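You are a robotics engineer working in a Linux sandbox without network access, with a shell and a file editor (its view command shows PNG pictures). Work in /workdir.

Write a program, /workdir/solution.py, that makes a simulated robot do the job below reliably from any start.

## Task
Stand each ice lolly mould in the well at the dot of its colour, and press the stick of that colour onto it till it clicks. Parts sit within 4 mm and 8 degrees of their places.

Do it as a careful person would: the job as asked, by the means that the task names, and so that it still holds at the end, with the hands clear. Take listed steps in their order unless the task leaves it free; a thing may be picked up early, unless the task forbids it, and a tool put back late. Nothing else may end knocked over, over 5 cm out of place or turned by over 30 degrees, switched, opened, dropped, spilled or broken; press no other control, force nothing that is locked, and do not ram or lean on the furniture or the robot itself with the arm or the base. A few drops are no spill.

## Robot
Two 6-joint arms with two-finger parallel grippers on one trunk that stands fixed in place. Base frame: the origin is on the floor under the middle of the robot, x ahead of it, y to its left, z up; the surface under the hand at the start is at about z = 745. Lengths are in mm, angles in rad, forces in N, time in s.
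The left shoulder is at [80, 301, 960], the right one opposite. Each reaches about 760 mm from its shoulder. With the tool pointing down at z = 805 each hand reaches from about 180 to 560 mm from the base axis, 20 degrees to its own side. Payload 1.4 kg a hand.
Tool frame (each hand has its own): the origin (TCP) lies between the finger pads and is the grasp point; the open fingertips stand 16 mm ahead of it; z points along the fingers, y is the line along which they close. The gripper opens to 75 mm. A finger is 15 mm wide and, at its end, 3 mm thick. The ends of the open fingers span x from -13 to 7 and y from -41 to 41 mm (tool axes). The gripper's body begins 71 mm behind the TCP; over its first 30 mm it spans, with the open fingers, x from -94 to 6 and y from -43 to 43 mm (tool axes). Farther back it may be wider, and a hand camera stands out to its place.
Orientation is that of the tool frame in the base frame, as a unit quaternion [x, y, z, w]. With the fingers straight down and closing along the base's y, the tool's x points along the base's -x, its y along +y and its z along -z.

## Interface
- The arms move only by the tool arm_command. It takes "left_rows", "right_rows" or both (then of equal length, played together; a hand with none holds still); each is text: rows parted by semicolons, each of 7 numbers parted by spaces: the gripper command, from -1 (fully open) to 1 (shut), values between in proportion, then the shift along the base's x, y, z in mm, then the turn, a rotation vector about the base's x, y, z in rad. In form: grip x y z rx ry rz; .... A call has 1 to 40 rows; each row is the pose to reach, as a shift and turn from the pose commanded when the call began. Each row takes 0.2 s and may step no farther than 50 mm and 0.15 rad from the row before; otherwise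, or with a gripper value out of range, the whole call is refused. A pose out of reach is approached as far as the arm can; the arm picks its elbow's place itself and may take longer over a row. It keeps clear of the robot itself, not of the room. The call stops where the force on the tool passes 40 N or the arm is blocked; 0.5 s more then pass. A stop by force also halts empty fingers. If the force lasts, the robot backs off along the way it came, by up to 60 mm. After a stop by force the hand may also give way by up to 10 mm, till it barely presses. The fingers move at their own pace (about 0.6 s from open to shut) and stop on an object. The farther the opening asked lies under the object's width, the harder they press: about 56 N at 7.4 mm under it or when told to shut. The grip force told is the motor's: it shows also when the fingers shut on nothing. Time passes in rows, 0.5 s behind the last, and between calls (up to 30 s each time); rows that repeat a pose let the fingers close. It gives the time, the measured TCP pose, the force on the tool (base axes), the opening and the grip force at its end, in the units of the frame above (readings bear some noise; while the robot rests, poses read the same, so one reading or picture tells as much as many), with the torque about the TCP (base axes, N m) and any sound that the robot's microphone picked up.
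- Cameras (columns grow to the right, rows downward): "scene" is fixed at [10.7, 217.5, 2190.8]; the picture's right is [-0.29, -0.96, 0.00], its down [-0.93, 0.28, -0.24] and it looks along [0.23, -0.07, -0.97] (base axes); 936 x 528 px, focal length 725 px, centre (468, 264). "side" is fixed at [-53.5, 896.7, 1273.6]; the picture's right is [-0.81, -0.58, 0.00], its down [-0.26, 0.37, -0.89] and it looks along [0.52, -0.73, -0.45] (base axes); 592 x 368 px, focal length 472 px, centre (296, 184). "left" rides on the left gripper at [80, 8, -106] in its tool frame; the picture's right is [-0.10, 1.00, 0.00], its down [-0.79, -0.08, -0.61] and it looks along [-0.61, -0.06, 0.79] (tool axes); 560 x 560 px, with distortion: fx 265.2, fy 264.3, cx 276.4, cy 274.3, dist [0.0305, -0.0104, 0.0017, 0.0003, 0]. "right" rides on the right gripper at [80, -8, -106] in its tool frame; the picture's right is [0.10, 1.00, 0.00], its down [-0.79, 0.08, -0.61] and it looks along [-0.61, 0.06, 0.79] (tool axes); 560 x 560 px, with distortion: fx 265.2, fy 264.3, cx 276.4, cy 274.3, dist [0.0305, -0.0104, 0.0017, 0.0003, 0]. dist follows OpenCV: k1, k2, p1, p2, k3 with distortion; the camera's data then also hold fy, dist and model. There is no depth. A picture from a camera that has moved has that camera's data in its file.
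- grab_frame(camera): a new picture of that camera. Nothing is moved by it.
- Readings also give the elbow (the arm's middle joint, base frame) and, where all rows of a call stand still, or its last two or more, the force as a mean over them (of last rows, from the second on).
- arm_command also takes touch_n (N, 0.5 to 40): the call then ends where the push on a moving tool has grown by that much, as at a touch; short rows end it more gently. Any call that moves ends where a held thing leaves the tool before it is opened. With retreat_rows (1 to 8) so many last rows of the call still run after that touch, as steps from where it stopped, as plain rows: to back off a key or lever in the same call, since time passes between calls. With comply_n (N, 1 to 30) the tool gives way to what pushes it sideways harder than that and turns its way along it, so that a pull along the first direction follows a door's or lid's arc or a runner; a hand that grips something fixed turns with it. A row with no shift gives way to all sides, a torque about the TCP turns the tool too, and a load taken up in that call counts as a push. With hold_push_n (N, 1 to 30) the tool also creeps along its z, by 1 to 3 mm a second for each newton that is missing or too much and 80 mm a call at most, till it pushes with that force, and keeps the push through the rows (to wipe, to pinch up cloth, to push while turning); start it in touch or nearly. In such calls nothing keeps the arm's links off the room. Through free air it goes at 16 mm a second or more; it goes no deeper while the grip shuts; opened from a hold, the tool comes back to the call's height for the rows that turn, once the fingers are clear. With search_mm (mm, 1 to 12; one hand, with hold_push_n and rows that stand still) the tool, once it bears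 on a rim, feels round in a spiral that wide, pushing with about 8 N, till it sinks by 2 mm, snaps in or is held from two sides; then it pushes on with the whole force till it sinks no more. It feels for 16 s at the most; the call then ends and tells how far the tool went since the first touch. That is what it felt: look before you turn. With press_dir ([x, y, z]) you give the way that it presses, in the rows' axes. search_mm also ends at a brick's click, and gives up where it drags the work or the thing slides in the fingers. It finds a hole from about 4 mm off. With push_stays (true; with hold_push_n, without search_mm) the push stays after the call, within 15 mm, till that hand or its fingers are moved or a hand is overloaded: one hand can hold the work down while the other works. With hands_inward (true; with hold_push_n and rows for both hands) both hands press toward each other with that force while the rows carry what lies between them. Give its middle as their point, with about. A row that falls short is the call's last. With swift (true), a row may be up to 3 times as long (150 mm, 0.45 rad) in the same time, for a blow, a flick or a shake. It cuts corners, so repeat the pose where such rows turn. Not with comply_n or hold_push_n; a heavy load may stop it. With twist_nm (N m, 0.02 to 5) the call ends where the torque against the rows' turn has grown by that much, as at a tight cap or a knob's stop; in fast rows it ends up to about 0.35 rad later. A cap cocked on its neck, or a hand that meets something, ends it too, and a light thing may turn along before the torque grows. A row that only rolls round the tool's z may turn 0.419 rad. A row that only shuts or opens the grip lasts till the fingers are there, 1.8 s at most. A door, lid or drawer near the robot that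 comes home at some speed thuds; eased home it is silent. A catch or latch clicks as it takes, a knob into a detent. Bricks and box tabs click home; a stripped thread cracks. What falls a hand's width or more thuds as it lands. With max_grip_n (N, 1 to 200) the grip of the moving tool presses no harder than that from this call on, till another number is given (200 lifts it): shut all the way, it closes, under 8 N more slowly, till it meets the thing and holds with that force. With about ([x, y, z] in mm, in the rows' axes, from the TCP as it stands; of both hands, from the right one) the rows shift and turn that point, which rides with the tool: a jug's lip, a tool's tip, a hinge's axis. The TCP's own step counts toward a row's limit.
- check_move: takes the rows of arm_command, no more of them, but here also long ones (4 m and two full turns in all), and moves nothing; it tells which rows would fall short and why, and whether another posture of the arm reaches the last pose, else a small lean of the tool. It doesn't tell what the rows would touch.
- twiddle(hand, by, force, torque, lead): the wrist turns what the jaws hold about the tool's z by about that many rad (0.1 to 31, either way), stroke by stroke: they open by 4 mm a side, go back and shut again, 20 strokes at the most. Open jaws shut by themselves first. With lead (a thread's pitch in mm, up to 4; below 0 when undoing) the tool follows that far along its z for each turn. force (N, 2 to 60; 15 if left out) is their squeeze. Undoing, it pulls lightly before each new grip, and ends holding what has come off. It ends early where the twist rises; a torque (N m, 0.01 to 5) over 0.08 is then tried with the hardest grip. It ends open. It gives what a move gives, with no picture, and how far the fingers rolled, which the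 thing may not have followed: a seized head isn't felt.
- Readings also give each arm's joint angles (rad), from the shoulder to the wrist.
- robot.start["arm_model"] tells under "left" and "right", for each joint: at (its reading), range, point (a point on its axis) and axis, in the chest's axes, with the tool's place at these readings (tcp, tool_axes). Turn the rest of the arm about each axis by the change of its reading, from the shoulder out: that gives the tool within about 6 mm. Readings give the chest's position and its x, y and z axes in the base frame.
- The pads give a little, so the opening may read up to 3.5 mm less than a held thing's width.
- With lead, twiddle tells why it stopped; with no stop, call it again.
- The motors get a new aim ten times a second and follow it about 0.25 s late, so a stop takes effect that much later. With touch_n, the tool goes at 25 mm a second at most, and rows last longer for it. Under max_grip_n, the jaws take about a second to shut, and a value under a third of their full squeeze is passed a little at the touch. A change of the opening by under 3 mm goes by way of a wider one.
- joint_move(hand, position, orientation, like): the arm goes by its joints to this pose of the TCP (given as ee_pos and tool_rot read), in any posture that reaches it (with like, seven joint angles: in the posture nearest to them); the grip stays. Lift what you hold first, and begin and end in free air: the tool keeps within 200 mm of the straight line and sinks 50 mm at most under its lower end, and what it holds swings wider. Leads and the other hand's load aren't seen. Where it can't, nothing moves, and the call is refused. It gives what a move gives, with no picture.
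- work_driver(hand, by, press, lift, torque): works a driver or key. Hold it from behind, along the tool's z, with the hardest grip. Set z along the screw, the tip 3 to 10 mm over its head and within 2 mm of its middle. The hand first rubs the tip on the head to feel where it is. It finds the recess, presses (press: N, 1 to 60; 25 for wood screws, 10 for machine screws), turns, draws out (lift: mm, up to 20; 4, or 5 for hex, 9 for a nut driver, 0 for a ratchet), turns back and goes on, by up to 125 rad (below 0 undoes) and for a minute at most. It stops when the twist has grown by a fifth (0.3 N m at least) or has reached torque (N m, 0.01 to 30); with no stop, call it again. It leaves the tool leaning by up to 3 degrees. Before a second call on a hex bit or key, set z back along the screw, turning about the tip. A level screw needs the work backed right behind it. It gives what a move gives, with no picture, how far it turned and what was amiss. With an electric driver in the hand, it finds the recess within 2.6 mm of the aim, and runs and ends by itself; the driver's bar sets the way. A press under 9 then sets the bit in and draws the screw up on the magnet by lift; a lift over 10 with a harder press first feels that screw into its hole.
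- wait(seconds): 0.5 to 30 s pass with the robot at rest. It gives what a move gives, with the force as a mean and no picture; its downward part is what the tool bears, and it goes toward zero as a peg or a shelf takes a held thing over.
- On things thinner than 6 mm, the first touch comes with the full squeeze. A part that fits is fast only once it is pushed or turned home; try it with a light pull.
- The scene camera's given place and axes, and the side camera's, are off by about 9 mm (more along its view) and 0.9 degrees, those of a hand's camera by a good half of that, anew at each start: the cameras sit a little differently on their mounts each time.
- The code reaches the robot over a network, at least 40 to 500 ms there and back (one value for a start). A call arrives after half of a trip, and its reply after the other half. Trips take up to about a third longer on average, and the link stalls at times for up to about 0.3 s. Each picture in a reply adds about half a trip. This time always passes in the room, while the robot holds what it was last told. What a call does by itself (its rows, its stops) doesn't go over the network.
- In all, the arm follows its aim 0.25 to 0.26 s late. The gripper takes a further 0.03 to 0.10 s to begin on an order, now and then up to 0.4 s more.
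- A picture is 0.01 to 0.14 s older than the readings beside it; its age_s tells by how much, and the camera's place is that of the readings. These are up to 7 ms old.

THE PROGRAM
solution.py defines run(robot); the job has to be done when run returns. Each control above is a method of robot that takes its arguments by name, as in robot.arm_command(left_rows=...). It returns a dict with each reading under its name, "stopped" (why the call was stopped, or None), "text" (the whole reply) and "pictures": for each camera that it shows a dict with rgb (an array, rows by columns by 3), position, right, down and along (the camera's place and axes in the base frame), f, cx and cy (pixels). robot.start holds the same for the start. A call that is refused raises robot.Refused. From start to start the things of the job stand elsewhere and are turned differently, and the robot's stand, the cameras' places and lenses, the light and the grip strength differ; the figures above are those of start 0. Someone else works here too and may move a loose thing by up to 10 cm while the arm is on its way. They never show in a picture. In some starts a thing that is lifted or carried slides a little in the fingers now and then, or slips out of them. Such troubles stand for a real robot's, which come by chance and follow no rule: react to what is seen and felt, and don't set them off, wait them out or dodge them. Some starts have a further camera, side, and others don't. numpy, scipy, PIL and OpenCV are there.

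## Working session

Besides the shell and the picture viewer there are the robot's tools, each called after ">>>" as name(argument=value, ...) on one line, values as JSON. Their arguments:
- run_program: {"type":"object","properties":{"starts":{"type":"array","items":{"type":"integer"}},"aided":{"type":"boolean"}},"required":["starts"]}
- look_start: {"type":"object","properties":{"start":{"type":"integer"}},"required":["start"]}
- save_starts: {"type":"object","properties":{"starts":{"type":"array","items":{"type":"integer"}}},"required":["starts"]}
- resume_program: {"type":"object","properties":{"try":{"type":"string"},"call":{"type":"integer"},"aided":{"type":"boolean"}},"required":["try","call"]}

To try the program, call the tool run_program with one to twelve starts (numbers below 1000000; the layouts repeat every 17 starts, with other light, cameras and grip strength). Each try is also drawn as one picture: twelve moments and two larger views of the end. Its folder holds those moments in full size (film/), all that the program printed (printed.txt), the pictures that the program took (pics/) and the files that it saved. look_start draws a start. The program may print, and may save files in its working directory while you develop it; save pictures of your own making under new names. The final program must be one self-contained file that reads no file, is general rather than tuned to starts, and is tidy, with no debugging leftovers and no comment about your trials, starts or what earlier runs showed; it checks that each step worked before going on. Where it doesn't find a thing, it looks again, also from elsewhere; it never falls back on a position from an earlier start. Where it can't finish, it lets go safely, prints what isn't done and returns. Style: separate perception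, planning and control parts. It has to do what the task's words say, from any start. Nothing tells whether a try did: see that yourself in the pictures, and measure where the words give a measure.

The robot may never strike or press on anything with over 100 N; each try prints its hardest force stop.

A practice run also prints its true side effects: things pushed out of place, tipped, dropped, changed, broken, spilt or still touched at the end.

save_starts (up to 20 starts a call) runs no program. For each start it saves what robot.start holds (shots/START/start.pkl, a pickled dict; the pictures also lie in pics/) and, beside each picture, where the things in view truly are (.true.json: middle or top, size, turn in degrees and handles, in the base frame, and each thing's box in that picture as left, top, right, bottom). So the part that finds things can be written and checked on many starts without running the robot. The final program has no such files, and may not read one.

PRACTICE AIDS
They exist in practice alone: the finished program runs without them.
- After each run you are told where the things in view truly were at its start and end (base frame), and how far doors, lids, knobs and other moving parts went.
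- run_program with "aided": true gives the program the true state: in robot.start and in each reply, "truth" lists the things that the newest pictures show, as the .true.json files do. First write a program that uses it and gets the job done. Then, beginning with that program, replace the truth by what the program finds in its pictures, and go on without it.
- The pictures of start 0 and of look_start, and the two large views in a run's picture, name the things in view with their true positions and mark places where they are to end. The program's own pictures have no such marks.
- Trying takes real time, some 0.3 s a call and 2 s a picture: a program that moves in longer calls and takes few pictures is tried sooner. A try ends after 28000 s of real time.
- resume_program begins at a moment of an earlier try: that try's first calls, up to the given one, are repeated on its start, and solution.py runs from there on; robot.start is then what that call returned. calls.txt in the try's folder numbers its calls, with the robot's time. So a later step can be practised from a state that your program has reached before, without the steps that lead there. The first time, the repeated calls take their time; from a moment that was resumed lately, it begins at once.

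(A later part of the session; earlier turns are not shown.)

```bash
cd /workdir; cat src/e_world.py src/h_control.py
```

```text
# ======================================================================================
# Perception: finding the things and keeping track of them
# ======================================================================================

SHAPES = {"stand": STAND_SHAPE, "tray": TRAY_SHAPE, "rack": RACK_SHAPE, "leaflet": LEAFLET_SHAPE,
          "mould": MOULD_SHAPE, "stick": STICK_SHAPE}
RESTS = {"mould": resting_poses(MOULD_SHAPE, [(0, 0, 2), (87, 0, 1), (87, 90, 1)]),
         "stick": resting_poses(STICK_SHAPE, [(0, 0, 12), (76, 0, 2), (91, 0, 3), (106, 0, 2), (120, 0, 2), (150, 0, 6), (73, 90, 2),
                                              (95, 90, 3), (112, 90, 2), (100, 45, 2), (100, 135, 2)])}
ROUGHNESS = {"stand": 1.0, "tray": 4.0, "rack": 3.0, "leaflet": 8.0, "mould": 1.0, "stick": 1.0}
FLAT = spread((40, 40, 0.3), (0.1, 0.1, 15))
ENTERED = {"mould": 18.0, "stick": 30.0}
WAYS_ROUND = (np.eye(4), turn(2, np.pi))
NUDGE = {"mould": spread((4, 4, 2), (3, 3, 10)), "stick": spread(4, 8)}


@lru_cache(None)
def probes(kind):
    """Points on a thing just inside its outline, and points on the table just outside it."""
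    def around(corners):
        return np.vstack([points_along(a, b, 28) for a, b in zip(corners, np.roll(corners, -1, 0))])

    if kind in ("mould", "stick"):
        return SHAPES[kind].cloud[::25], np.zeros((0, 3))
    if kind == "leaflet":
        half, slope = LEAFLET["x"] / 2, np.array([0, LEAFLET["y"], LEAFLET["height"]])
        return tuple(np.vstack([points_along(np.array([-x, y, 0]), np.array([x, y, 0]), 25)] +
                               [np.outer(np.linspace(0.03, 0.4, 7), slope) + (s * x, 0, 0) for s in (-1, 1)])
                     for x, y in ((half - 10, 10), (half + 14, -12)))
    d = {"stand": STAND, "tray": TRAY, "rack": RACK}[kind]
    return tuple(around(rounded(d["x"] + 2 * g, d["y"] + 2 * g, d["r"] + g, 8, steps=2)) for g in (-7, 11))


class World:
    """What the robot knows of itself and of the table."""

    def __init__(self):
        self.belief = Belief()
        self.tools = {h: Tool(self.belief, h) for h in HANDS}
        self.cameras = {h: Frame(self.belief, MOUNTS[h], spread((3, 3, 6), 0.3), self.tools[h]) for h in HANDS}
        self.fixtures = [Thing(self.belief, kind) for kind in ("stand", "tray", "rack", "leaflet")]
        self.stand, self.tray, self.rack, self.leaflet = self.fixtures
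        self.moulds = {c: Thing(self.belief, "mould", c) for c in COLOURS}
        self.sticks = {c: Thing(self.belief, "stick", c) for c in COLOURS}
        self.parts = [*self.moulds.values(), *self.sticks.values()]
        self.dots, self.surveyed = np.zeros((5, 5)), False
        self.random = np.random.default_rng(0)

    # ---- what stands where

    def bodies(self, *without, margin=0.0):
        return [(t.shape, t.pose, margin) for t in self.fixtures + self.parts if t.found and t not in without]

    def held(self, hand):
        return [p for p in self.parts if p.parent is self.tools[hand]]

    def arm_bodies(self, hand, margin=0.0):
        tool = self.tools[hand]
        return gripper_bodies(hand, tool.pose, tool.gap, margin) + link_bodies(hand, tool.joints, margin)

    def twin(self, part):
        return (self.sticks if part.kind == "mould" else self.moulds)[part.colour]

    def twins(self, thing, margin):
        return [(t.shape, t.pose, margin) for t in self.parts if t.found and t.colour == thing.colour and t is not thing]

    def seat(self, part):
        """The frame on which a part belongs, and the part's place in that frame."""
        if part.kind == "stick":
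            return self.twin(part), shift(z=MOULD["height"])
        order = max(itertools.permutations(range(5)), key=lambda wells: self.dots[range(5), wells].sum())
        return self.stand, shift((order[COLOURS.index(part.colour)] - 2) * STAND["pitch"], 0, STAND["floor"])

    def off_seat(self, part):
        """How far a part is from its seat: sideways, upward, and by what angle, whichever way round it is."""
        frame, local = self.seat(part)
        relative = inv(frame.pose @ local) @ part.pose
        centre = carry(relative, part.shape.centre[None])[0] - part.shape.centre
        return np.hypot(*centre[:2]), centre[2], min(apart(way, relative)[1] for way in WAYS_ROUND)

    def entered(self, part):
        """Whether a part stands in its seat, if not yet all the way down."""
        sideways, upward, angle = self.off_seat(part)
        return part.found and self.seat(part)[0].found and sideways < 7 and -8 < upward < ENTERED[part.kind] and angle < 0.35

    def suppose_seated(self, part):
        """Lets a part that was let go in its seat have sunk all the way."""
        local = self.seat(part)[1]
        way = min(WAYS_ROUND, key=lambda w: apart(local @ w, part.local)[1])
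        if part.kind == "mould" or part.clicked:
            part.reset(local @ way, spread((1, 1, 1), 2.5) if part.kind == "mould" else spread(0.5, 1), part.parent)
        else:
            part.loosen(spread((0, 0, 5), 0))

    def is_home(self, part):
        sideways, upward, angle = self.off_seat(part)
        return part.sure and sideways < 4 and abs(upward) < 4 and angle < rad(8) and (part.kind == "mould" or part.clicked)

    # ---- pictures

    def view(self, camera, picture):
        view = View(camera, picture)
        if camera not in self.cameras:
            self.cameras[camera] = Frame(self.belief, view.pose, spread((9, 9, 16), 0.9))
        view.arms = {h: (t.reading, t.gap) for h, t in self.tools.items()}
        return self.aim(view)

    def aim(self, view):
        """Gives a view the camera pose and the arms that the belief now holds for its moment."""
        view.pose, view.robot = self.cameras[view.camera].pose, []
        for hand, (reading, gap) in view.arms.items():
            tool = self.tools[hand]
            joints = tool.joints if np.abs(reading - tool.reading).max() < 0.02 else tool.reading + tool.errors[:6]
            joints = joints + reading - tool.reading
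            T = forward(hand, joints)
            if hand == view.camera:
                view.pose = T @ self.cameras[hand].local
                view.robot += [(s, U, 1.5) for s, U, _ in gripper_bodies(hand, T, gap) if s is not CAMERA_SHAPES[hand]]
            else:
                view.robot += gripper_bodies(hand, T, gap, 2) + link_bodies(hand, joints)
        return view

    def fuse_fit(self, slopes, before, fit, floor):
        softer = np.linalg.inv(np.eye(6) + fit.information @ floor)
        self.belief.fuse(slopes, softer @ fit.information, softer @ (fit.pull + fit.information @ to_vector(inv(before) @ fit.pose)))

    def fit_fingers(self, view):
        """Learns from the open fingers how the camera sits on its hand."""
        tool, camera = self.tools[view.camera], self.cameras[view.camera]
        view.robot = [(PALM_SHAPE, tool.pose, 3)]
        fit = Fit([view], OPEN_FINGERS, tool.pose, tool.covariance_from(camera) + spread(0.5, 0.05), reaches=(18, 10, 5, 3))
        if fit.support > 0.7:
            self.fuse_fit(tool.slopes_from(camera), tool.pose, fit, spread(0.2, 0.1))
        self.aim(view)
        return fit.support > 0.7

    def read_dots(self, view):
        """Adds up how much the dot at each well shows each colour."""
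        places = carry(self.stand.pose, np.array([((k - 2) * STAND["pitch"], STAND["dot_y"], STAND["plate"] + 0.5) for k in range(5)]))
        clear = view.shows(places) & ~hidden(view, places, self.bodies(self.stand, margin=3))
        local = carry(inv(self.stand.pose), np.vstack([view.pose[:3, 3], places]))
        clear &= crossings(STAND_SHAPE, local[0], local[1:]).min(1) > 1
        pixels = view.project(places)[0][None]
        self.dots += [clear * view.scale(places[2]) * sample(view.feature(colour), pixels)[0] for colour in COLOURS]

    # ---- keeping track

    def samples(self, mean, covariance, count):
        vectors = self.random.multivariate_normal(mean, covariance, count, method="eigh")
        return vectors, pose(Rotation.from_rotvec(vectors[:, 3:]).as_matrix(), vectors[:, :3])

    def blur(self, view, thing, covariance):
        """By how many pixels a thing may typically be off in the view."""
        corners = thing.shape.corners[::max(1, len(thing.shape.corners) // 8)]
        moved = carry(thing.pose @ self.samples(np.zeros(6), covariance, 50)[1], corners)
        return np.median(np.linalg.norm(view.project(moved)[0] - view.project(carry(thing.pose, corners))[0], axis=-1))

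    def register(self, view):
        """Finds a camera whose pose is little known, from all the things that it should see at once."""
        camera = self.cameras[view.camera]
        things = [t for t in self.fixtures + self.parts if t.sure and self.exposed(view, t) > 0.15]
        if not things:
            return
        anchor = min(things, key=lambda t: np.trace(t.covariance_from(camera)[:3, :3]))
        mean, covariance = np.zeros(6), anchor.covariance_from(camera)
        if self.blur(view, anchor, covariance) < 5:
            return
        covariance, stiffness = 1.5 * covariance, np.linalg.inv(covariance + spread(1, 0.1))
        for count in (3000, 800, 800, 800):
            vectors, moves = self.samples(mean, covariance, count)
            moves = anchor.pose @ moves @ inv(anchor.pose)
            scores = sum(rate_poses(view, t.colour or t.shape.feature, *probes(t.kind), moves @ t.pose) for t in things)
            best = vectors[np.argsort(0.004 * (vectors @ stiffness * vectors).sum(1) - scores)[:30]]
            mean, covariance = best.mean(0), 1.5 * np.cov(best.T)
        information = np.linalg.inv(covariance + spread(4, 1.5))
        self.belief.fuse(anchor.slopes_from(camera), information, information @ mean)
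        self.aim(view)

    def fit_near(self, view, thing, covariance):
        """The best fit within what the covariance allows; a wide one is first searched by samples."""
        T, blur, bodies = thing.pose, self.blur(view, thing, covariance), self.bodies(thing, margin=1)
        starts = [T]
        if blur > 5:
            poses = T @ self.samples(np.zeros(6), covariance, 600)[1]
            scores = rate_poses(view, thing.colour or thing.shape.feature, *probes(thing.kind), poses)
            starts += best_apart(poses, scores, 5 if blur > 12 else 2, 3, 0.1)
        reaches = (14, 8, 4, 3) if blur > 5 else (7, 4, 3) if blur > 2 else (4, 3)
        fits = [Fit([view], thing.shape, start, covariance, thing.colour, bodies, self.twins(thing, 1), reaches, T) for start in starts]
        return max(fits, key=lambda fit: fit.support * min(fit.count, 60))

    def overlap(self, view, part, T):
        alike = self.twins(part, 0) + [(LEAFLET_SHAPE, self.leaflet.pose, 0)] * self.leaflet.found
        return Overlap(view, part.shape, T, part.colour, self.bodies(part, margin=1), alike)

    def agrees(self, view, thing, fit, covariance):
        miss = to_vector(inv(thing.pose) @ fit.pose)
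        if fit.count < 20 or fit.support < 0.45 or miss @ np.linalg.solve(covariance, miss) > 24:
            return False
        return not thing.colour or self.overlap(view, thing, fit.pose).filled > 0.8

    def exposed(self, view, thing):
        """The share of a thing that the view shows."""
        points = carry(thing.pose, thing.shape.cloud[::len(thing.shape.cloud) // 60])
        return np.mean(view.shows(points) & ~hidden(view, points, self.bodies(thing)))

    def track(self, view, thing):
        """Measures a thing in the newest view: True if it is there, False if it is gone, None if unclear."""
        camera, exposed = self.cameras[view.camera], self.exposed(view, thing)
        if exposed < 0.2:
            return None
        mm = ROUGHNESS[thing.kind] * (0.15 + 0.001 * np.linalg.norm(thing.centre - camera.pose[:3, 3]))
        floor = spread(mm, np.degrees(mm / thing.shape.radius))
        nudge = NUDGE.get(thing.kind, spread((4, 4, 0), (0, 0, 3)))
        for extra in (0 * nudge, nudge):
            covariance = thing.covariance_from(camera) + floor + extra
            fit = self.fit_near(view, thing, covariance)
            if self.agrees(view, thing, fit, covariance) and (not extra.any() or fit.support > 0.6):
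                thing.loosen(extra)
                self.fuse_fit(thing.slopes_from(camera), thing.pose, fit, floor)
                self.aim(view)
                return True
        if thing.colour:
            overlap = self.overlap(view, thing, thing.pose)
            return False if overlap.miss > 100 and overlap.filled < 0.7 else None
        return False if exposed > 0.6 and fit.support < 0.35 and thing is not self.leaflet else None

    def observe(self, view, focus=()):
        """Measures what the newest view shows from near enough, the things in focus last."""
        self.register(view)
        eye = view.pose[:3, 3]
        near = [t for t in self.fixtures + self.parts if view.camera not in HANDS or np.linalg.norm(t.centre - eye) < 380 + 2 * t.shape.radius]
        seen = {}
        for thing in [t for t in near if t not in focus] + list(focus):
            if thing.found:
                seen[thing] = self.track(view, thing)
                if seen[thing] is False:
                    thing.sure = False
        if seen.get(self.stand):
            self.read_dots(view)
        return seen

    # ---- finding anew

    def find_fixture(self, view, thing):
        """Searches the whole table for a fixture in a view from above."""
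        yaws = rad(np.arange(-120, -59, 6) if thing is self.leaflet else np.arange(0, 180, 7.5))
        places = np.stack(np.meshgrid(np.arange(280, 790, 11), np.arange(-560, 760, 11), [TABLE_Z]), -1).reshape(-1, 3)
        for other in self.fixtures:
            if other.found and other.sure and other is not thing:
                places = places[other.shape.distance(carry(inv(other.pose), places + 6 * UP)) > 30]
        poses = (pose(p=places)[:, None] @ turn(2, yaws)).reshape(-1, 4, 4)
        scores = rate_poses(view, thing.shape.feature, *probes(thing.kind), poses)
        starts = best_apart(poses, scores, 4, 25, 0.3)
        if thing is not self.leaflet:
            starts = [T @ turn(2, k * np.pi / 2) for T in starts for k in (range(4) if T is starts[0] else (0, 2))]
        fits = [Fit([view], thing.shape, T, FLAT, None, self.bodies(thing), reaches=(10, 6, 3)) for T in starts]
        scores = rate_poses(view, thing.shape.feature, *probes(thing.kind), np.array([fit.pose for fit in fits]))
        score, best = max(zip(scores, fits), key=lambda pair: pair[0] + pair[1].support * min(1, pair[1].count / 60))
        if best.support > 0.35 and score > 0.3:
            thing.reset(best.pose, FLAT)
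            thing.found = thing.sure = True
            self.track(view, thing)
        return thing.sure

    def rate(self, views, part, T):
        """How well a part at a pose explains its colour in the views, from 0 to 1."""
        overlaps = [(self.overlap(v, part, T), min(v.scale(T[:3, 3]), 1.5)) for v in views]
        hit = sum(o.hit * w for o, w in overlaps)
        return hit / (hit + sum((1.5 * o.miss + o.stray) * w for o, w in overlaps) + 60)

    def rated_fit(self, views, part, start):
        """A part's pose fitted from a rough start, with a rating that is above 1 for a good fit."""
        standing = part.kind == "mould" and start[2, 2] > 0.99 and part.parent not in self.tools.values()
        covariance = spread((8, 8, 2), (1, 1, 15)) if standing else spread(8, 15)
        fit = Fit(views, part.shape, start, covariance, part.colour, self.bodies(part, margin=1), self.twins(part, 1))
        sunk = TABLE_Z - carry(fit.pose, part.shape.corners)[:, 2].min()
        return self.rate(views, part, fit.pose) + 0.3 * fit.support - 0.03 * max(0, sunk - 3) if fit.count else 0, fit

    def guesses(self, views, part, places):
        """Poses that a part may have at the given places, each with its rating, the best first."""
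        rated = []
        for place in places:
            near = sorted((v for v in views if v.shows(place[None])[0]), key=lambda v: -self.coloured_pixels(v, part.colour, place))[:4]
            bodies, starts = self.bodies(part, margin=1), []
            for view in near[:2]:
                unknown = view.masked | (footprint(view, [b for b in bodies if b[0].radius < 70]) > 0)
                coloured = view.feature(part.colour)
                weights = np.where(unknown, coloured - 0.1, 1.7 * coloured - 0.7).astype(np.float32)
                starts += match_outlines(view, part.shape, RESTS[part.kind], view.project(place)[0], weights, 5 if part.kind == "stick" else 3)
            frame, local = self.seat(part)
            if frame.found and np.linalg.norm((frame.pose @ local)[:2, 3] - place[:2]) < 90:
                starts += [frame.pose @ local @ shift(z=z) for z in (0, 14)]
            here = sorted((self.rated_fit(near, part, start) for start in starts), key=lambda r: -r[0])
            if here and 0.5 < here[0][0] < 1.15:
                flips = (np.eye(4), turn(0, np.pi)) if part.kind == "stick" else (np.eye(4),)
                here += [self.rated_fit(near, part, here[0][1].pose @ flip @ turn(2, rad(roll))) for flip in flips for roll in (0, 45, 90, 135)]
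            rated += here
        return sorted(rated, key=lambda r: -r[0])

    @staticmethod
    def coloured_pixels(view, colour, place):
        steps = np.linspace(-50, 50, 25) * view.scale(place)
        pixels = view.project(place)[0] + np.stack(np.meshgrid(steps, steps), -1)
        return (sample(view.feature(colour), pixels) * ((pixels >= 0) & (pixels < view.size)).all(-1)).sum() * view.scale(place)

    def coloured_places(self, views, colour, known):
        """Places on the table that show a colour which the known bodies don't explain."""
        places = []
        for view in views:
            excluded = cv2.dilate(footprint(view, known), np.ones((7, 7), np.uint8)) | view.masked
            if self.stand.found:
                dots = [circle(STAND["dot_r"] + 5, (k - 2) * STAND["pitch"], STAND["dot_y"], STAND["plate"]) for k in range(5)]
                paint(excluded, [view.project(carry(self.stand.pose, d))[0] for d in dots if view.shows(carry(self.stand.pose, d)).any()])
            for pixel in patches(view, colour, excluded)[:4]:
                if all(np.linalg.norm(view.project(p)[0] - pixel) > 55 * view.scale(p) for p in places):
                    places.append(view.at_height(pixel, TABLE_Z + 30))
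        return places[:5]

    def find_parts(self, views, parts):
        """Finds anew the mould, the stick or both of one colour."""
        for part in parts:
            part.found = False
        known = [(t.shape, t.pose, 0) for t in (self.leaflet, self.twin(parts[0])) if t.found]
        places = self.coloured_places(views, parts[0].colour, known)
        options = [[g for g in self.guesses(views, p, places) if g[0] > 0.55] + [(0, None)] for p in parts]

        def worth(choice):
            centres = [carry(f.pose, p.shape.centre[None])[0] for p, (_, f) in zip(parts, choice) if f]
            return sum(rating for rating, _ in choice) - 9 * (len(centres) == 2 and np.linalg.norm(centres[0] - centres[1]) < 28)

        for part, (rating, fit) in zip(parts, max(itertools.product(*options), key=worth)):
            if fit:
                part.reset(fit.pose, 3 * fit.covariance + spread(2, 2))
            part.found, part.sure, part.rating = fit is not None, rating > 1.03, rating

    def find_held(self, views, part, holds):
        """Finds anew how a part sits in its hand, starting from the best of some tool poses in the part's frame."""
        tool = part.parent
        poses = tool.pose @ inv(holds)
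        scores = sum(rate_poses(view, part.colour, *probes(part.kind), poses) for view in views)
        rating, fit = max((self.rated_fit(views, part, T) for T in [part.pose] + best_apart(poses, scores, 12, 6, 0.3)), key=lambda r: r[0])
        part.sure, part.rating = rating > 0.98, rating
        if rating > 0.7:
            part.reset(inv(tool.pose) @ fit.pose, 3 * fit.covariance + spread(1, 1), tool)
        return part.sure
# ======================================================================================
# Control: moving arms whose joints are soft and stick
# ======================================================================================


class Arms:
    """Plays paths of true joint angles, leading each joint by what its friction holds it back."""

    FRICTION = np.array([4.0, 11.0, 7.5, 6.5, 6.5, 6.0]) / 1000
    SCATTER = np.array([1.8, 3.0, 3.0, 2.5, 2.5, 2.5]) / 1000
    BACKLASH = np.array([2.7, 0.8, 0.0, 0.0, 0.0, 0.8]) / 1000
    STIFFNESS = np.array([80.0, 80.0, 80.0, 10.0, 10.0, 10.0]) * 1000

    def __init__(self, robot, world):
        self.robot, self.world = robot, world
        self.command = {h: self.read_joints(robot.start, h) for h in HANDS}
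        self.side = {h: np.zeros(6) for h in HANDS}
        self.opening = {h: OPEN for h in HANDS}
        self.sounds = []
        self.take_in(robot.start)

    @staticmethod
    def read_joints(reply, hand):
        return inverse(hand, pose(Rotation.from_quat(reply[f"{hand}_tool_rot"]).as_matrix(), reply[f"{hand}_ee_pos"]))[0]

    def take_in(self, reply):
        self.reply = reply
        self.sounds += [reply["heard"]] if reply.get("heard") else []
        for hand, tool in self.world.tools.items():
            reading = self.read_joints(reply, hand)
            lag = (self.command[hand] - reading) / self.FRICTION
            self.side[hand] = np.where(np.abs(lag) > 0.3, np.sign(lag), self.side[hand])
            tool.read(reading - self.BACKLASH * self.side[hand], reply[f"{hand}_finger_gap"])

    def force(self, hand):
        return np.array(self.reply[f"{hand}_ft_force"])

    def look(self, camera):
        return self.world.view(camera, self.robot.grab_frame(camera=camera)["pictures"][camera])

    def play(self, hand, commands, **options):
        """Sends commanded joint angles as rows, in as many calls as it takes; False if it was stopped."""
        grip, before = 1 - 2 * self.opening[hand] / OPEN, np.vstack([self.command[hand], commands[:-1]])
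        mm, angle = apart(forward(hand, before), forward(hand, commands))
        commands = np.vstack([np.linspace(a, b, n + 2)[1:] for a, b, n in zip(before, commands, np.maximum(mm / 44, angle / 0.13).astype(int))])
        while len(commands):
            start, poses = forward(hand, self.command[hand]), forward(hand, commands[:40])
            turns = Rotation.from_matrix(poses[:, :3, :3] @ start[:3, :3].T).as_rotvec()
            count = max(1, np.argmax(np.append(np.linalg.norm(turns, axis=1) > 2.0, True)))
            rows = np.c_[np.full(count, grip), poses[:count, :3, 3] - start[:3, 3], turns[:count]]
            reply = self.robot.arm_command(**{f"{hand}_rows": ";".join(" ".join(f"{v:.5f}" for v in row) for row in rows)}, **options)
            self.command[hand] = self.read_joints(reply, hand) if reply["stopped"] else commands[count - 1]
            self.take_in(reply)
            if reply["stopped"]:
                return False
            commands = commands[count:]
        return True

    def follow(self, hand, path, speed, **options):
        """Goes along true joint angles, from the present ones on, at about that many mm a second."""
        tool = self.world.tools[hand]
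        path = np.vstack([tool.joints, path])
        fine = np.vstack([np.linspace(a, b, 8, endpoint=False) for a, b in zip(path, path[1:])] + [path[-1]])
        poses = forward(hand, fine)
        mm, angle = apart(poses[:-1], poses[1:])
        clock = np.cumsum(np.append(0, np.maximum(mm / min(0.2 * speed, 34), angle / min(0.001 * speed, 0.095)) + 1e-6))
        ticks = np.cumsum([0] + [1] * int(np.ceil(clock[-1])) + [0.4])
        steps = np.stack([np.interp(ticks / ticks[-1] * clock[-1], clock, joint) for joint in fine.T], 1)
        moving = np.ptp(steps, axis=0) > 0.002
        lead = np.sign(np.diff(steps, axis=0)) * (self.FRICTION + self.BACKLASH)
        commands = np.where(moving, steps[1:] + lead, tool.joints) - tool.offsets
        return self.play(hand, np.vstack([commands, commands[-1]]), **options)

    def glide(self, hand, poses, speed, **options):
        """Goes in straight lines through true tool poses."""
        return self.follow(hand, inverse(hand, lines_through(self.world.tools[hand].pose, poses, 6))[0], speed, **options)

    def settle(self, hand, T, tolerance, point=np.eye(4), height_weight=1.0, tries=5):
        """Nudges the tool till a frame that rides on it is where the true tool pose T would put it.

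        A joint that starts to move lands a little off, so only those move that are worth it.
        """
        tool = self.world.tools[hand]
        subsets = np.array(list(itertools.product((0, 1), repeat=6)))
        for attempt in range(tries + 1):
            here = tool.pose @ point
            weights = np.diag([1, 1, height_weight, 35, 35, 35]) @ adjoint(pose(here[:3, :3]))
            error = weights @ to_vector(inv(here) @ T @ point)
            if np.linalg.norm(error) < tolerance or attempt == tries:
                break
            J = (weights @ adjoint(inv(point)) @ tool_jacobian(hand, tool.joints)) * subsets[:, None]
            turns = np.linalg.solve(J.transpose(0, 2, 1) @ J + 30 * np.eye(6), (error @ J)[..., None])
            expected = ((error - (J @ turns)[..., 0]) ** 2).sum(1) + ((J * self.SCATTER) ** 2).sum((1, 2))
            turn_by = np.clip(turns[expected[1:].argmin() + 1, :, 0], -0.04, 0.04)
            way = np.sign(turn_by)
            lead = way * (self.FRICTION + self.BACKLASH) * np.where(way == self.side[hand], 1, 0.85)
            lead = np.where(way * (self.command[hand] - tool.reading) > np.abs(lead), self.command[hand] - tool.reading, lead)
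            if not self.play(hand, np.linspace(self.command[hand], tool.reading + turn_by + lead, 4)[1:]):
                break
        return np.linalg.norm(error)

    def push(self, hand, T, force, rows=5):
        """Commands the true tool pose T, and beyond it by as much as the joints give under that force."""
        joints = inverse(hand, T)[0]
        give = tool_jacobian(hand, joints)[:3].T @ (T[:3, :3].T @ force) / self.STIFFNESS
        return self.play(hand, np.linspace(self.command[hand], joints - self.world.tools[hand].offsets + give, rows + 1)[1:])

    def relax(self, hand):
        """Takes the push off whatever the tool touches."""
        return self.play(hand, np.linspace(self.command[hand], self.world.tools[hand].reading, 5)[1:])

    def set_opening(self, hand, opening):
        self.opening[hand] = opening
        return self.play(hand, np.array([self.command[hand]]))
```

```bash
cd /workdir; cat src/f_grasps.py; cat dev/tracer.py dev/w_only.py dev/w_job.py
```

```text
# ======================================================================================
# Planning: clearances and grasps
# ======================================================================================

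# A pair of faces to pinch: closing axis, width, two corners of the range of the pinch point, cost.
Hold = namedtuple("Hold", "axis width first last cost")
HOLDS = {"mould": (Hold(0, 27.0, (0, -3, 52), (0, 3, 64), 0.0), Hold(1, 41.0, (0, 0, 52), (0, 0, 64), 0.4),
                   Hold(0, 23.0, (0, 0, 8), (0, 0, 40), 1.0), Hold(1, 37.0, (0, 0, 8), (0, 0, 40), 1.2)),
         "stick": (Hold(0, 10.6, (0, -3, 17), (0, 3, 31), 0.0), Hold(1, 24.0, (0, 0, 14), (0, 0, 32), 1.0),
                   Hold(1, 42.9, (-2, 0, 1), (2, 0, 2), 0.8), Hold(0, 29.1, (0, -8, 1), (0, 8, 2), 1.0),
                   Hold(0, 3.6, (0, -2, -50), (0, 2, -14), 0.3), Hold(1, 11.9, (0, 0, -48), (0, 0, -14), 0.6),
                   Hold(2, 8.75, (-6, 18, -1.6), (6, 19.5, -1.6), 1.5))}
SEATING_HOLDS = 2
PASSING_HOLDS = {"mould": (2, 3), "stick": (4, 5)}
CLOSING_AXES = np.array([turn(2, np.pi / 2), np.eye(4), turn(0, np.pi / 2)])
STANDOFF = 55.0
HALF_TURN = turn(2, np.pi)
IMPOSSIBLE = 100.0

# A grasp's genes: hold, mirrored, flipped, pinch point (3 shares), swing round the closing axis, how far the
# pinch point lies ahead of the TCP, two angles by which the fingers are off the faces, and the spare opening.
GENE_LOW = np.array([0, 0, 0, 0, 0, 0, -7.0, 0, -0.7, -0.7, 7])
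GENE_HIGH = np.array([9, 1, 1, 1, 1, 1, 14.0, 12.5, 0.7, 0.7, 32])
GENE_STEP = np.array([0, 0, 0, 0.25, 0.25, 0.18, 0.14, 2.0, 0.1, 0.12, 3.0])
GRASP = np.dtype([("pose", float, (4, 4)), ("held", float, (4, 4)), ("width", float), ("opening", float), ("cost", float),
                  ("hold", int), ("genes", float, len(GENE_STEP))])


def clearance(bodies, obstacles, enough=25.0, hopeless=-6.0):
    """For bodies with arrays of poses, the least gap to the obstacles, up to enough; a wider overlap counts as deeper."""
    count = max(len(T) for _, T, _ in [*bodies, *obstacles] if T.ndim == 3)
    least = np.full(count, enough)
    for shape, T, margin in sorted(bodies, key=lambda body: body[0].radius):
        for other, U, other_margin in obstacles:
            relative = np.broadcast_to(inv(U) @ T, (count, 4, 4))
            rough = other.distance(carry(relative, shape.centre[None])[:, 0]) - shape.radius - margin - other_margin
            near = np.flatnonzero((rough < least) & (least > hopeless))
            for some in np.array_split(near, len(near) // 200 + 1) if len(near) else ():
                gaps = other.distance(carry(relative[some].astype(np.float32), shape.cloud))
                least[some] = np.minimum(least[some], gaps.min(1) - 0.1 * (gaps < -0.5).sum(1) - margin - other_margin)
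    return least


def table_clearance(bodies):
    """For bodies with arrays of poses, the least gap to the table and to the wall behind it."""
    gaps = []
    for shape, T, margin in bodies:
        corners = carry(T, shape.corners)
        gaps.append(np.minimum(corners[..., 2].min(-1) - TABLE_Z, WALL_X - corners[..., 0].max(-1)) - margin)
    return np.min(gaps, 0)


def shortfall(value, wanted, cost):
    """A cost that grows from 0 at the wanted value to the given cost at 0."""
    return cost * np.maximum(1 - value / wanted, 0) ** 2


def barrier(value, least, slope=1.0):
    """A cost that rules out values under the least, and still tells how far under they are."""
    return np.where(value < least, IMPOSSIBLE + slope * (least - value), 0)


def make_grasps(kind, genes):
    """The tool's pose in the part's frame as the fingers shut, and once they have drawn the part square."""
    genes = np.clip(genes, GENE_LOW, GENE_HIGH)
    hold = genes[:, 0].astype(int)
    axis, width, first, last, cost = (np.array(column)[hold] for column in zip(*HOLDS[kind]))
    mirrored, flipped, shares, (swing, ahead, lean, twist, spare) = genes[:, 1], genes[:, 2], genes[:, 3:6], genes[:, 6:].T
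    square = (turn(2, np.pi * mirrored) @ pose(p=first + shares * (last - first)) @ CLOSING_AXES[axis]
              @ turn(1, swing) @ pose(POINT_DOWN) @ turn(2, np.pi * flipped))
    back = pose(p=np.outer(ahead, -UP) + (2, 0, 0))
    grasps = np.zeros(len(genes), GRASP)
    grasps["pose"], grasps["held"] = square @ turn(0, lean) @ turn(2, twist) @ back, square @ back
    grasps["width"], grasps["opening"], grasps["hold"], grasps["genes"] = width, np.minimum(width + spare, OPEN), hold, genes
    grasps["cost"] = cost + 0.6 * (ahead / 12) ** 4 + 0.3 * ((shares - 0.5) ** 2).sum(1) + 9 * (lean ** 2 + twist ** 2) + 0.01 * spare
    return grasps


def own_cost(kind, grasps):
    """The fingers have to pass by the part itself, and pinch nothing but the faces meant."""
    part = [(SHAPES[kind], np.eye(4), 0)]
    pinching = clearance(gripper_bodies("left", grasps["held"], grasps["width"] + 8), part, 4.0)
    passing = np.min([clearance(gripper_bodies("left", grasps["pose"] @ shift(z=-back), grasps["opening"]), part, 8.0) for back in (0, 10, 24)], 0)
    return barrier(pinching, 1.4) + shortfall(pinching, 3, 3) + barrier(passing, 1.8) + shortfall(np.maximum(passing, 0), 8, 5)


@lru_cache(None)
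def grasps_of(kind, askew=False):
    """Grasps all round a part, square to its faces or askew."""
    random, count = np.random.default_rng(3), 24000 if askew else 5000
    genes = random.uniform(GENE_LOW, GENE_HIGH, (count, len(GENE_STEP)))
    genes[:, :3] = random.integers(0, (len(HOLDS[kind]), 2, 2), (count, 3))
    genes[:, 6], genes[:, 7] = random.uniform(0, 2 * np.pi, count), random.uniform(4, 12, count)
    genes[:, 8:10] *= 0.85 * askew
    genes[:, 10] = random.uniform(9, 21, count) + 12 * np.abs(genes[:, 8:10]).sum(1)
    grasps = make_grasps(kind, genes)
    grasps["cost"] += own_cost(kind, grasps)
    return grasps[grasps["cost"] < IMPOSSIBLE]


def grasp_as_held(part, width):
    """The grasp that a hand really has on a part."""
    grasp = np.zeros(1, GRASP)
    grasp["pose"] = grasp["held"] = inv(part.local)
    grasp["width"], grasp["opening"] = width, width + 12
    pinch = carry(grasp["held"], np.array([[-2.0, 0, 7]]))[0, 0]
    grasp["hold"] = np.argmin([np.linalg.norm(pinch - np.clip(pinch, h.first, h.last)) + abs(width - h.width)
                               + 40 * (1 - abs(grasp["held"][0, h.axis, 1])) for h in HOLDS[part.kind]])
    return grasp[0]


def varied(grasps, count, angle=0.45):
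    """The cheapest grasps that differ from each other."""
    grasps, chosen = grasps[np.argsort(grasps["cost"], kind="stable")], []
    left = np.ones(len(grasps), bool)
    while left.any() and len(chosen) < count:
        chosen.append(left.argmax())
        best = grasps["pose"][chosen[-1]]
        cosine = ((grasps["pose"][:, :3, :3] * best[:3, :3]).sum((1, 2)) - 1) / 2
        left &= (cosine < np.cos(angle)) | (np.linalg.norm(grasps["pose"][:, :3, 3] - best[:3, 3], axis=1) > 16)
    return grasps[chosen]


def climb(random, genes, cost_of, step, rounds, brood=14):
    """Improves each row of genes by random changes that grow smaller; gives the genes and their costs."""
    genes, costs, rows = genes.copy(), cost_of(genes), np.arange(len(genes))
    for size in np.geomspace(1, 0.3, rounds):
        shape = (len(genes), brood, genes.shape[1])
        tried = genes[:, None] + size * step * random.normal(size=shape) * (random.random(shape) < 0.55)
        tried_costs = cost_of(tried.reshape(-1, shape[2])).reshape(shape[:2])
        best = tried_costs.argmin(1)
        better = tried_costs[rows, best] < costs
        genes[better], costs[better] = tried[rows, best][better], tried_costs[rows, best][better]
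    return genes, costs
"""dev tracing: checkpoints, overlays, truth"""
import sys,pickle,time,os,glob,io
import numpy as np,cv2
from logged import Logged
np.set_printoptions(precision=1,suppress=True,linewidth=200)
class Tracer:
    def __init__(s,G,robot,n0=0):
        s.G=G;s.robot=Logged(robot);s.robot.n=n0;s.f=open('trace.txt','w');s.t0=time.time();s.k=0;s.truth={};s.sk=None
    def log(s,*a):
        r=s.sk.arms.reply if s.sk else {}
        print(f"[{s.robot.n} t{r.get('time_s',0):.0f} r{time.time()-s.t0:.0f}]",*a,file=s.f,flush=True)
    def shared(s):
        G=s.G;d={('shape',k):v for k,v in G['SHAPES'].items()};d['robot']=s.robot
        for k,v in G.items():
            for kk,x in ([(None,v)] if not isinstance(v,dict) or k.startswith('__') else v.items()):
                for k3,y in ([(None,x)] if not isinstance(x,dict) else x.items()):
                    if isinstance(y,G['Shape']): d[('shp',k,kk,k3)]=y
        d.update({('cls',k):v for k,v in G.items() if isinstance(v,type) and getattr(v,'__module__','')==G['__name__']})
        return d
    def save(s,obj,tag=''):
        s.pickle(obj,f'ck{s.robot.n}.pkl')
        s.log('checkpoint',tag)
    def load(s,path):
        d=s.shared()
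        class U(pickle.Unpickler):
            def persistent_load(p,k): return d[k]
        return U(open(path,'rb')).load()
    def overlay(s,view,w,seen,focus):
        G=s.G;im=(255*(view.rgb/255.)**.8).astype(np.uint8);z=1.5;im=cv2.resize(im,None,fx=z,fy=z,interpolation=cv2.INTER_CUBIC)
        for t in w.fixtures+w.parts:
            if not t.found: continue
            col={True:(255,255,255),False:(255,0,255),None:(0,255,255)}[seen.get(t)]
            for p in G['Edges'](view,t.shape,t.pose,t.colour,w.bodies(t)).pixels:
                if np.abs(p).max()<5000: cv2.circle(im,tuple(((p+.5)*z*8-4).astype(int)),6,col,-1,cv2.LINE_AA,3)
        cv2.putText(im,f'{s.robot.n} {view.camera} '+' '.join(f'{t}:{seen.get(t)}' for t in focus),(5,20),0,.6,(0,255,0),2)
        os.makedirs('ov',exist_ok=True);cv2.imwrite(f'ov/{s.robot.n:04d}.jpg',im[...,::-1],[1,88])
    def dump(s,w,view,focus):
        os.makedirs('st',exist_ok=True);v=object.__new__(type(view));v.__dict__={k:x for k,x in view.__dict__.items() if k not in('smooth','hsv','wood','masked')};v.maps={}
        s.pickle((w,v,focus),f'st/{s.robot.n}.pkl')
    def pickle(s,obj,path):
        ids={id(v):k for k,v in s.shared().items()}
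        class P(pickle.Pickler):
            def persistent_id(p,o): return ids.get(id(o))
        with open(path,'wb') as f: P(f).dump(obj)
    def install(s):
        G=s.G;W=G['World'];A=G['Arms'];S=G['Skills']
        ob=W.observe
        def observe(w,view,focus=()):
            s.dump(w,view,focus)
            before={t:(t.pose,t.local) for t in focus};cam=w.cameras[view.camera].pose
            seen=ob(w,view,focus);cam2=w.cameras[view.camera].pose;out=[]
            for t in focus:
                mm,a=G['apart'](G['inv'](cam)@before[t][0],G['inv'](cam2)@t.pose);out.append(f'{t}:{seen.get(t)} {mm:.1f}mm {np.degrees(a):.1f}d')
            s.log('  look',view.camera,'; '.join(out),'| lost:',[str(t) for t,v in seen.items() if v is False]);s.overlay(view,w,seen,focus);return seen
        W.observe=observe
        ti=A.take_in
        def take_in(a,r):
            ti(a,r)
            if r.get('stopped') or r.get('heard'): s.log('  !!',r.get('stopped'),r.get('heard'))
        A.take_in=take_in
        se=A.settle
        def settle(a,h,T,tol,*x,**k):
            e0=G['apart'](a.world.tools[h].pose,T)[0];n=s.robot.n;e=se(a,h,T,tol,*x,**k);s.log(f'  settle {e0:.1f}->{e:.1f} in {s.robot.n-n}');return e
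        A.settle=settle
    def true(s,cam='scene'):
        r=s.robot.grab_frame(camera=cam)
        for t in r.get('truth') or []: s.truth[t['name']]=t
        return s.truth

def drive(G,robot,prepare=None):
    """runs the job with tracing; /workdir/dev/resume (path of a checkpoint, one per line, popped) resumes"""
    import traceback,json
    ck=None
    if robot.start.get('time_s',1)>0:
        L=open('/workdir/dev/resume').read().split();open('/workdir/dev/resume','w').write(' '.join(L[1:]))
        run,n=L[0].split(':');ck=(glob.glob(f'/workdir/runs/{run}*')[0]+f'/ck{n}.pkl',int(n))
    tr=Tracer(G,robot,ck[1] if ck else 0);tr.install();J=G['Job'];S=G['Skills'];P=G['Planner']
    job=tr.load(ck[0]) if ck else J(tr.robot);tr.sk=job.skills;w=job.world
    if ck: tr.log('resumed',ck)
    elif prepare: prepare(job,tr)
    def true(part):
        for t in tr.robot.truth.values():
            if part.colour and part.colour in t['name'] and part.kind in t['name']: return f"true {t['centre']} tilt {t['tilt']}"
        return ''
    def d(g):
        q=g['genes'];return 'h%d ah%.0f mis%.0f/%.0f sp%.0f c%.1f'%(g['hold'],q[7],np.degrees(q[8]),np.degrees(q[9]),g['opening']-g['width'],g['cost'])
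    def wrap(C,name,before=None,after=None):
        f=getattr(C,name)
        def g(o,*a,**k):
            if before: tr.log(before(*a,**k))
            r=f(o,*a,**k)
            if after: tr.log(after(r,*a,**k))
            return r
        setattr(C,name,g)
    def cen(p): return G['carry'](p.pose,np.array([[0,0,-9. if p.kind=='stick' else 36]]))[0].round(0)
    def tilt(T): return np.degrees(np.arccos(np.clip(T[2,2],-1,1)))
    wrap(S,'pick',lambda p,pl:f'PICK {p} {pl.hand} {d(pl.grasp)} total {pl.cost:.1f} least {pl.least} tooltilt {180-tilt(p.pose@pl.grasp["pose"]):.0f} at {cen(p)} tilt {tilt(p.pose):.0f} {true(p)}')
    wrap(P,'adjust',None,lambda g,p,pl:'  adjusted '+(d(g) if g is not None else 'None'))
    wrap(S,'take',None,lambda r,p,h,g:f'  took gap {w.tools[h].gap} of {g["width"]} F {job.skills.arms.force(h)}')
    wrap(S,'hand_over',lambda p,h,m:f'HANDOVER {p} from {h} {d(m.grasp)} cost {m.cost:.1f}')
    wrap(S,'lay',lambda p,h,m:f'LAY {p} at {m.place[:3,3]}')
    wrap(S,'seat',lambda p,h,way:f'SEAT {p} {h} tooltilt {np.degrees(np.arccos(-np.linalg.inv(p.local)[2,2])):.0f}')
    wrap(S,'check',None,lambda r,p,h:f'  HOME {p} {np.array(w.off_seat(p))*(1,1,57)} {true(p)}')
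    wrap(S,'search',lambda p:f'SEARCH {p}',lambda r,p:f'  found {p} {p.rating:.2f} at {cen(p)} tilt {tilt(p.pose):.0f} {true(p)}')
    wrap(S,'examine',lambda p,h:f'EXAMINE {p}',lambda r,p,h:f'  examined {p.rating:.2f}')
    wrap(G['World'],'find_held',None,lambda r,v,p,h:f'  find_held {p.rating:.2f}')
    wrap(S,'survey',None,lambda r:'SURVEY '+' '.join(f'{p.colour[0]}{p.kind[0]}{getattr(p,"rating",0):.2f}' for p in w.parts)+str([str(f) for f in w.fixtures if not f.sure]))
    wrap(G['Arms'],'push',None,lambda r,h,T,f,**k:f'   push {-f[2]:.0f} F {job.skills.arms.force(h)} off {np.array(w.off_seat(w.held(h)[0]))*(1,1,57) if w.held(h) else 0}')
    st=J.step
    def step(j):
        tr.pickle(j,f'ck{tr.robot.n}.pkl');r=j.skills.arms.reply
        tr.log('-- step')
        if os.path.exists('/workdir/dev/stop') or os.path.exists('stop'): return False
        try: return st(j)
        except G['Trouble'] as e: tr.log('TROUBLE',e);raise
        except robot.Refused as e: tr.log('REFUSED',e);raise
    J.step=step
    try: job.run()
    except Exception: tr.log(traceback.format_exc());raise
    tr.log('END cpu',time.process_time(),[str(p) for p in w.parts if not p.home])

def layout(robot):
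    T={t['name']:t for t in robot.start['truth']};best=[]
    for k in range(17):
        S=pickle.load(open(f'/workdir/dev/state{k}.pkl','rb'))
        best.append(sum(np.linalg.norm(S[n.replace(' lolly','')][:2,3]-t['centre'][:2]) for n,t in T.items() if 'lolly m' in n or 'lolly sti' in n))
    return int(np.argmin(best))
def only(job,tr):
    cs=eval(open('/workdir/dev/only').read()).get(layout(tr.robot),'roygb')
    for p in job.world.parts:
        if p.colour[0] not in cs: job.tries[p]=job.PATIENCE
import sys
sys.path.insert(0,'/workdir/dev')
import tracer
def run(robot):
    tracer.drive(globals(),robot,tracer.only)
import sys
sys.path.insert(0,'/workdir/dev')
import tracer
def run(robot):
    tracer.drive(globals(),robot)
```

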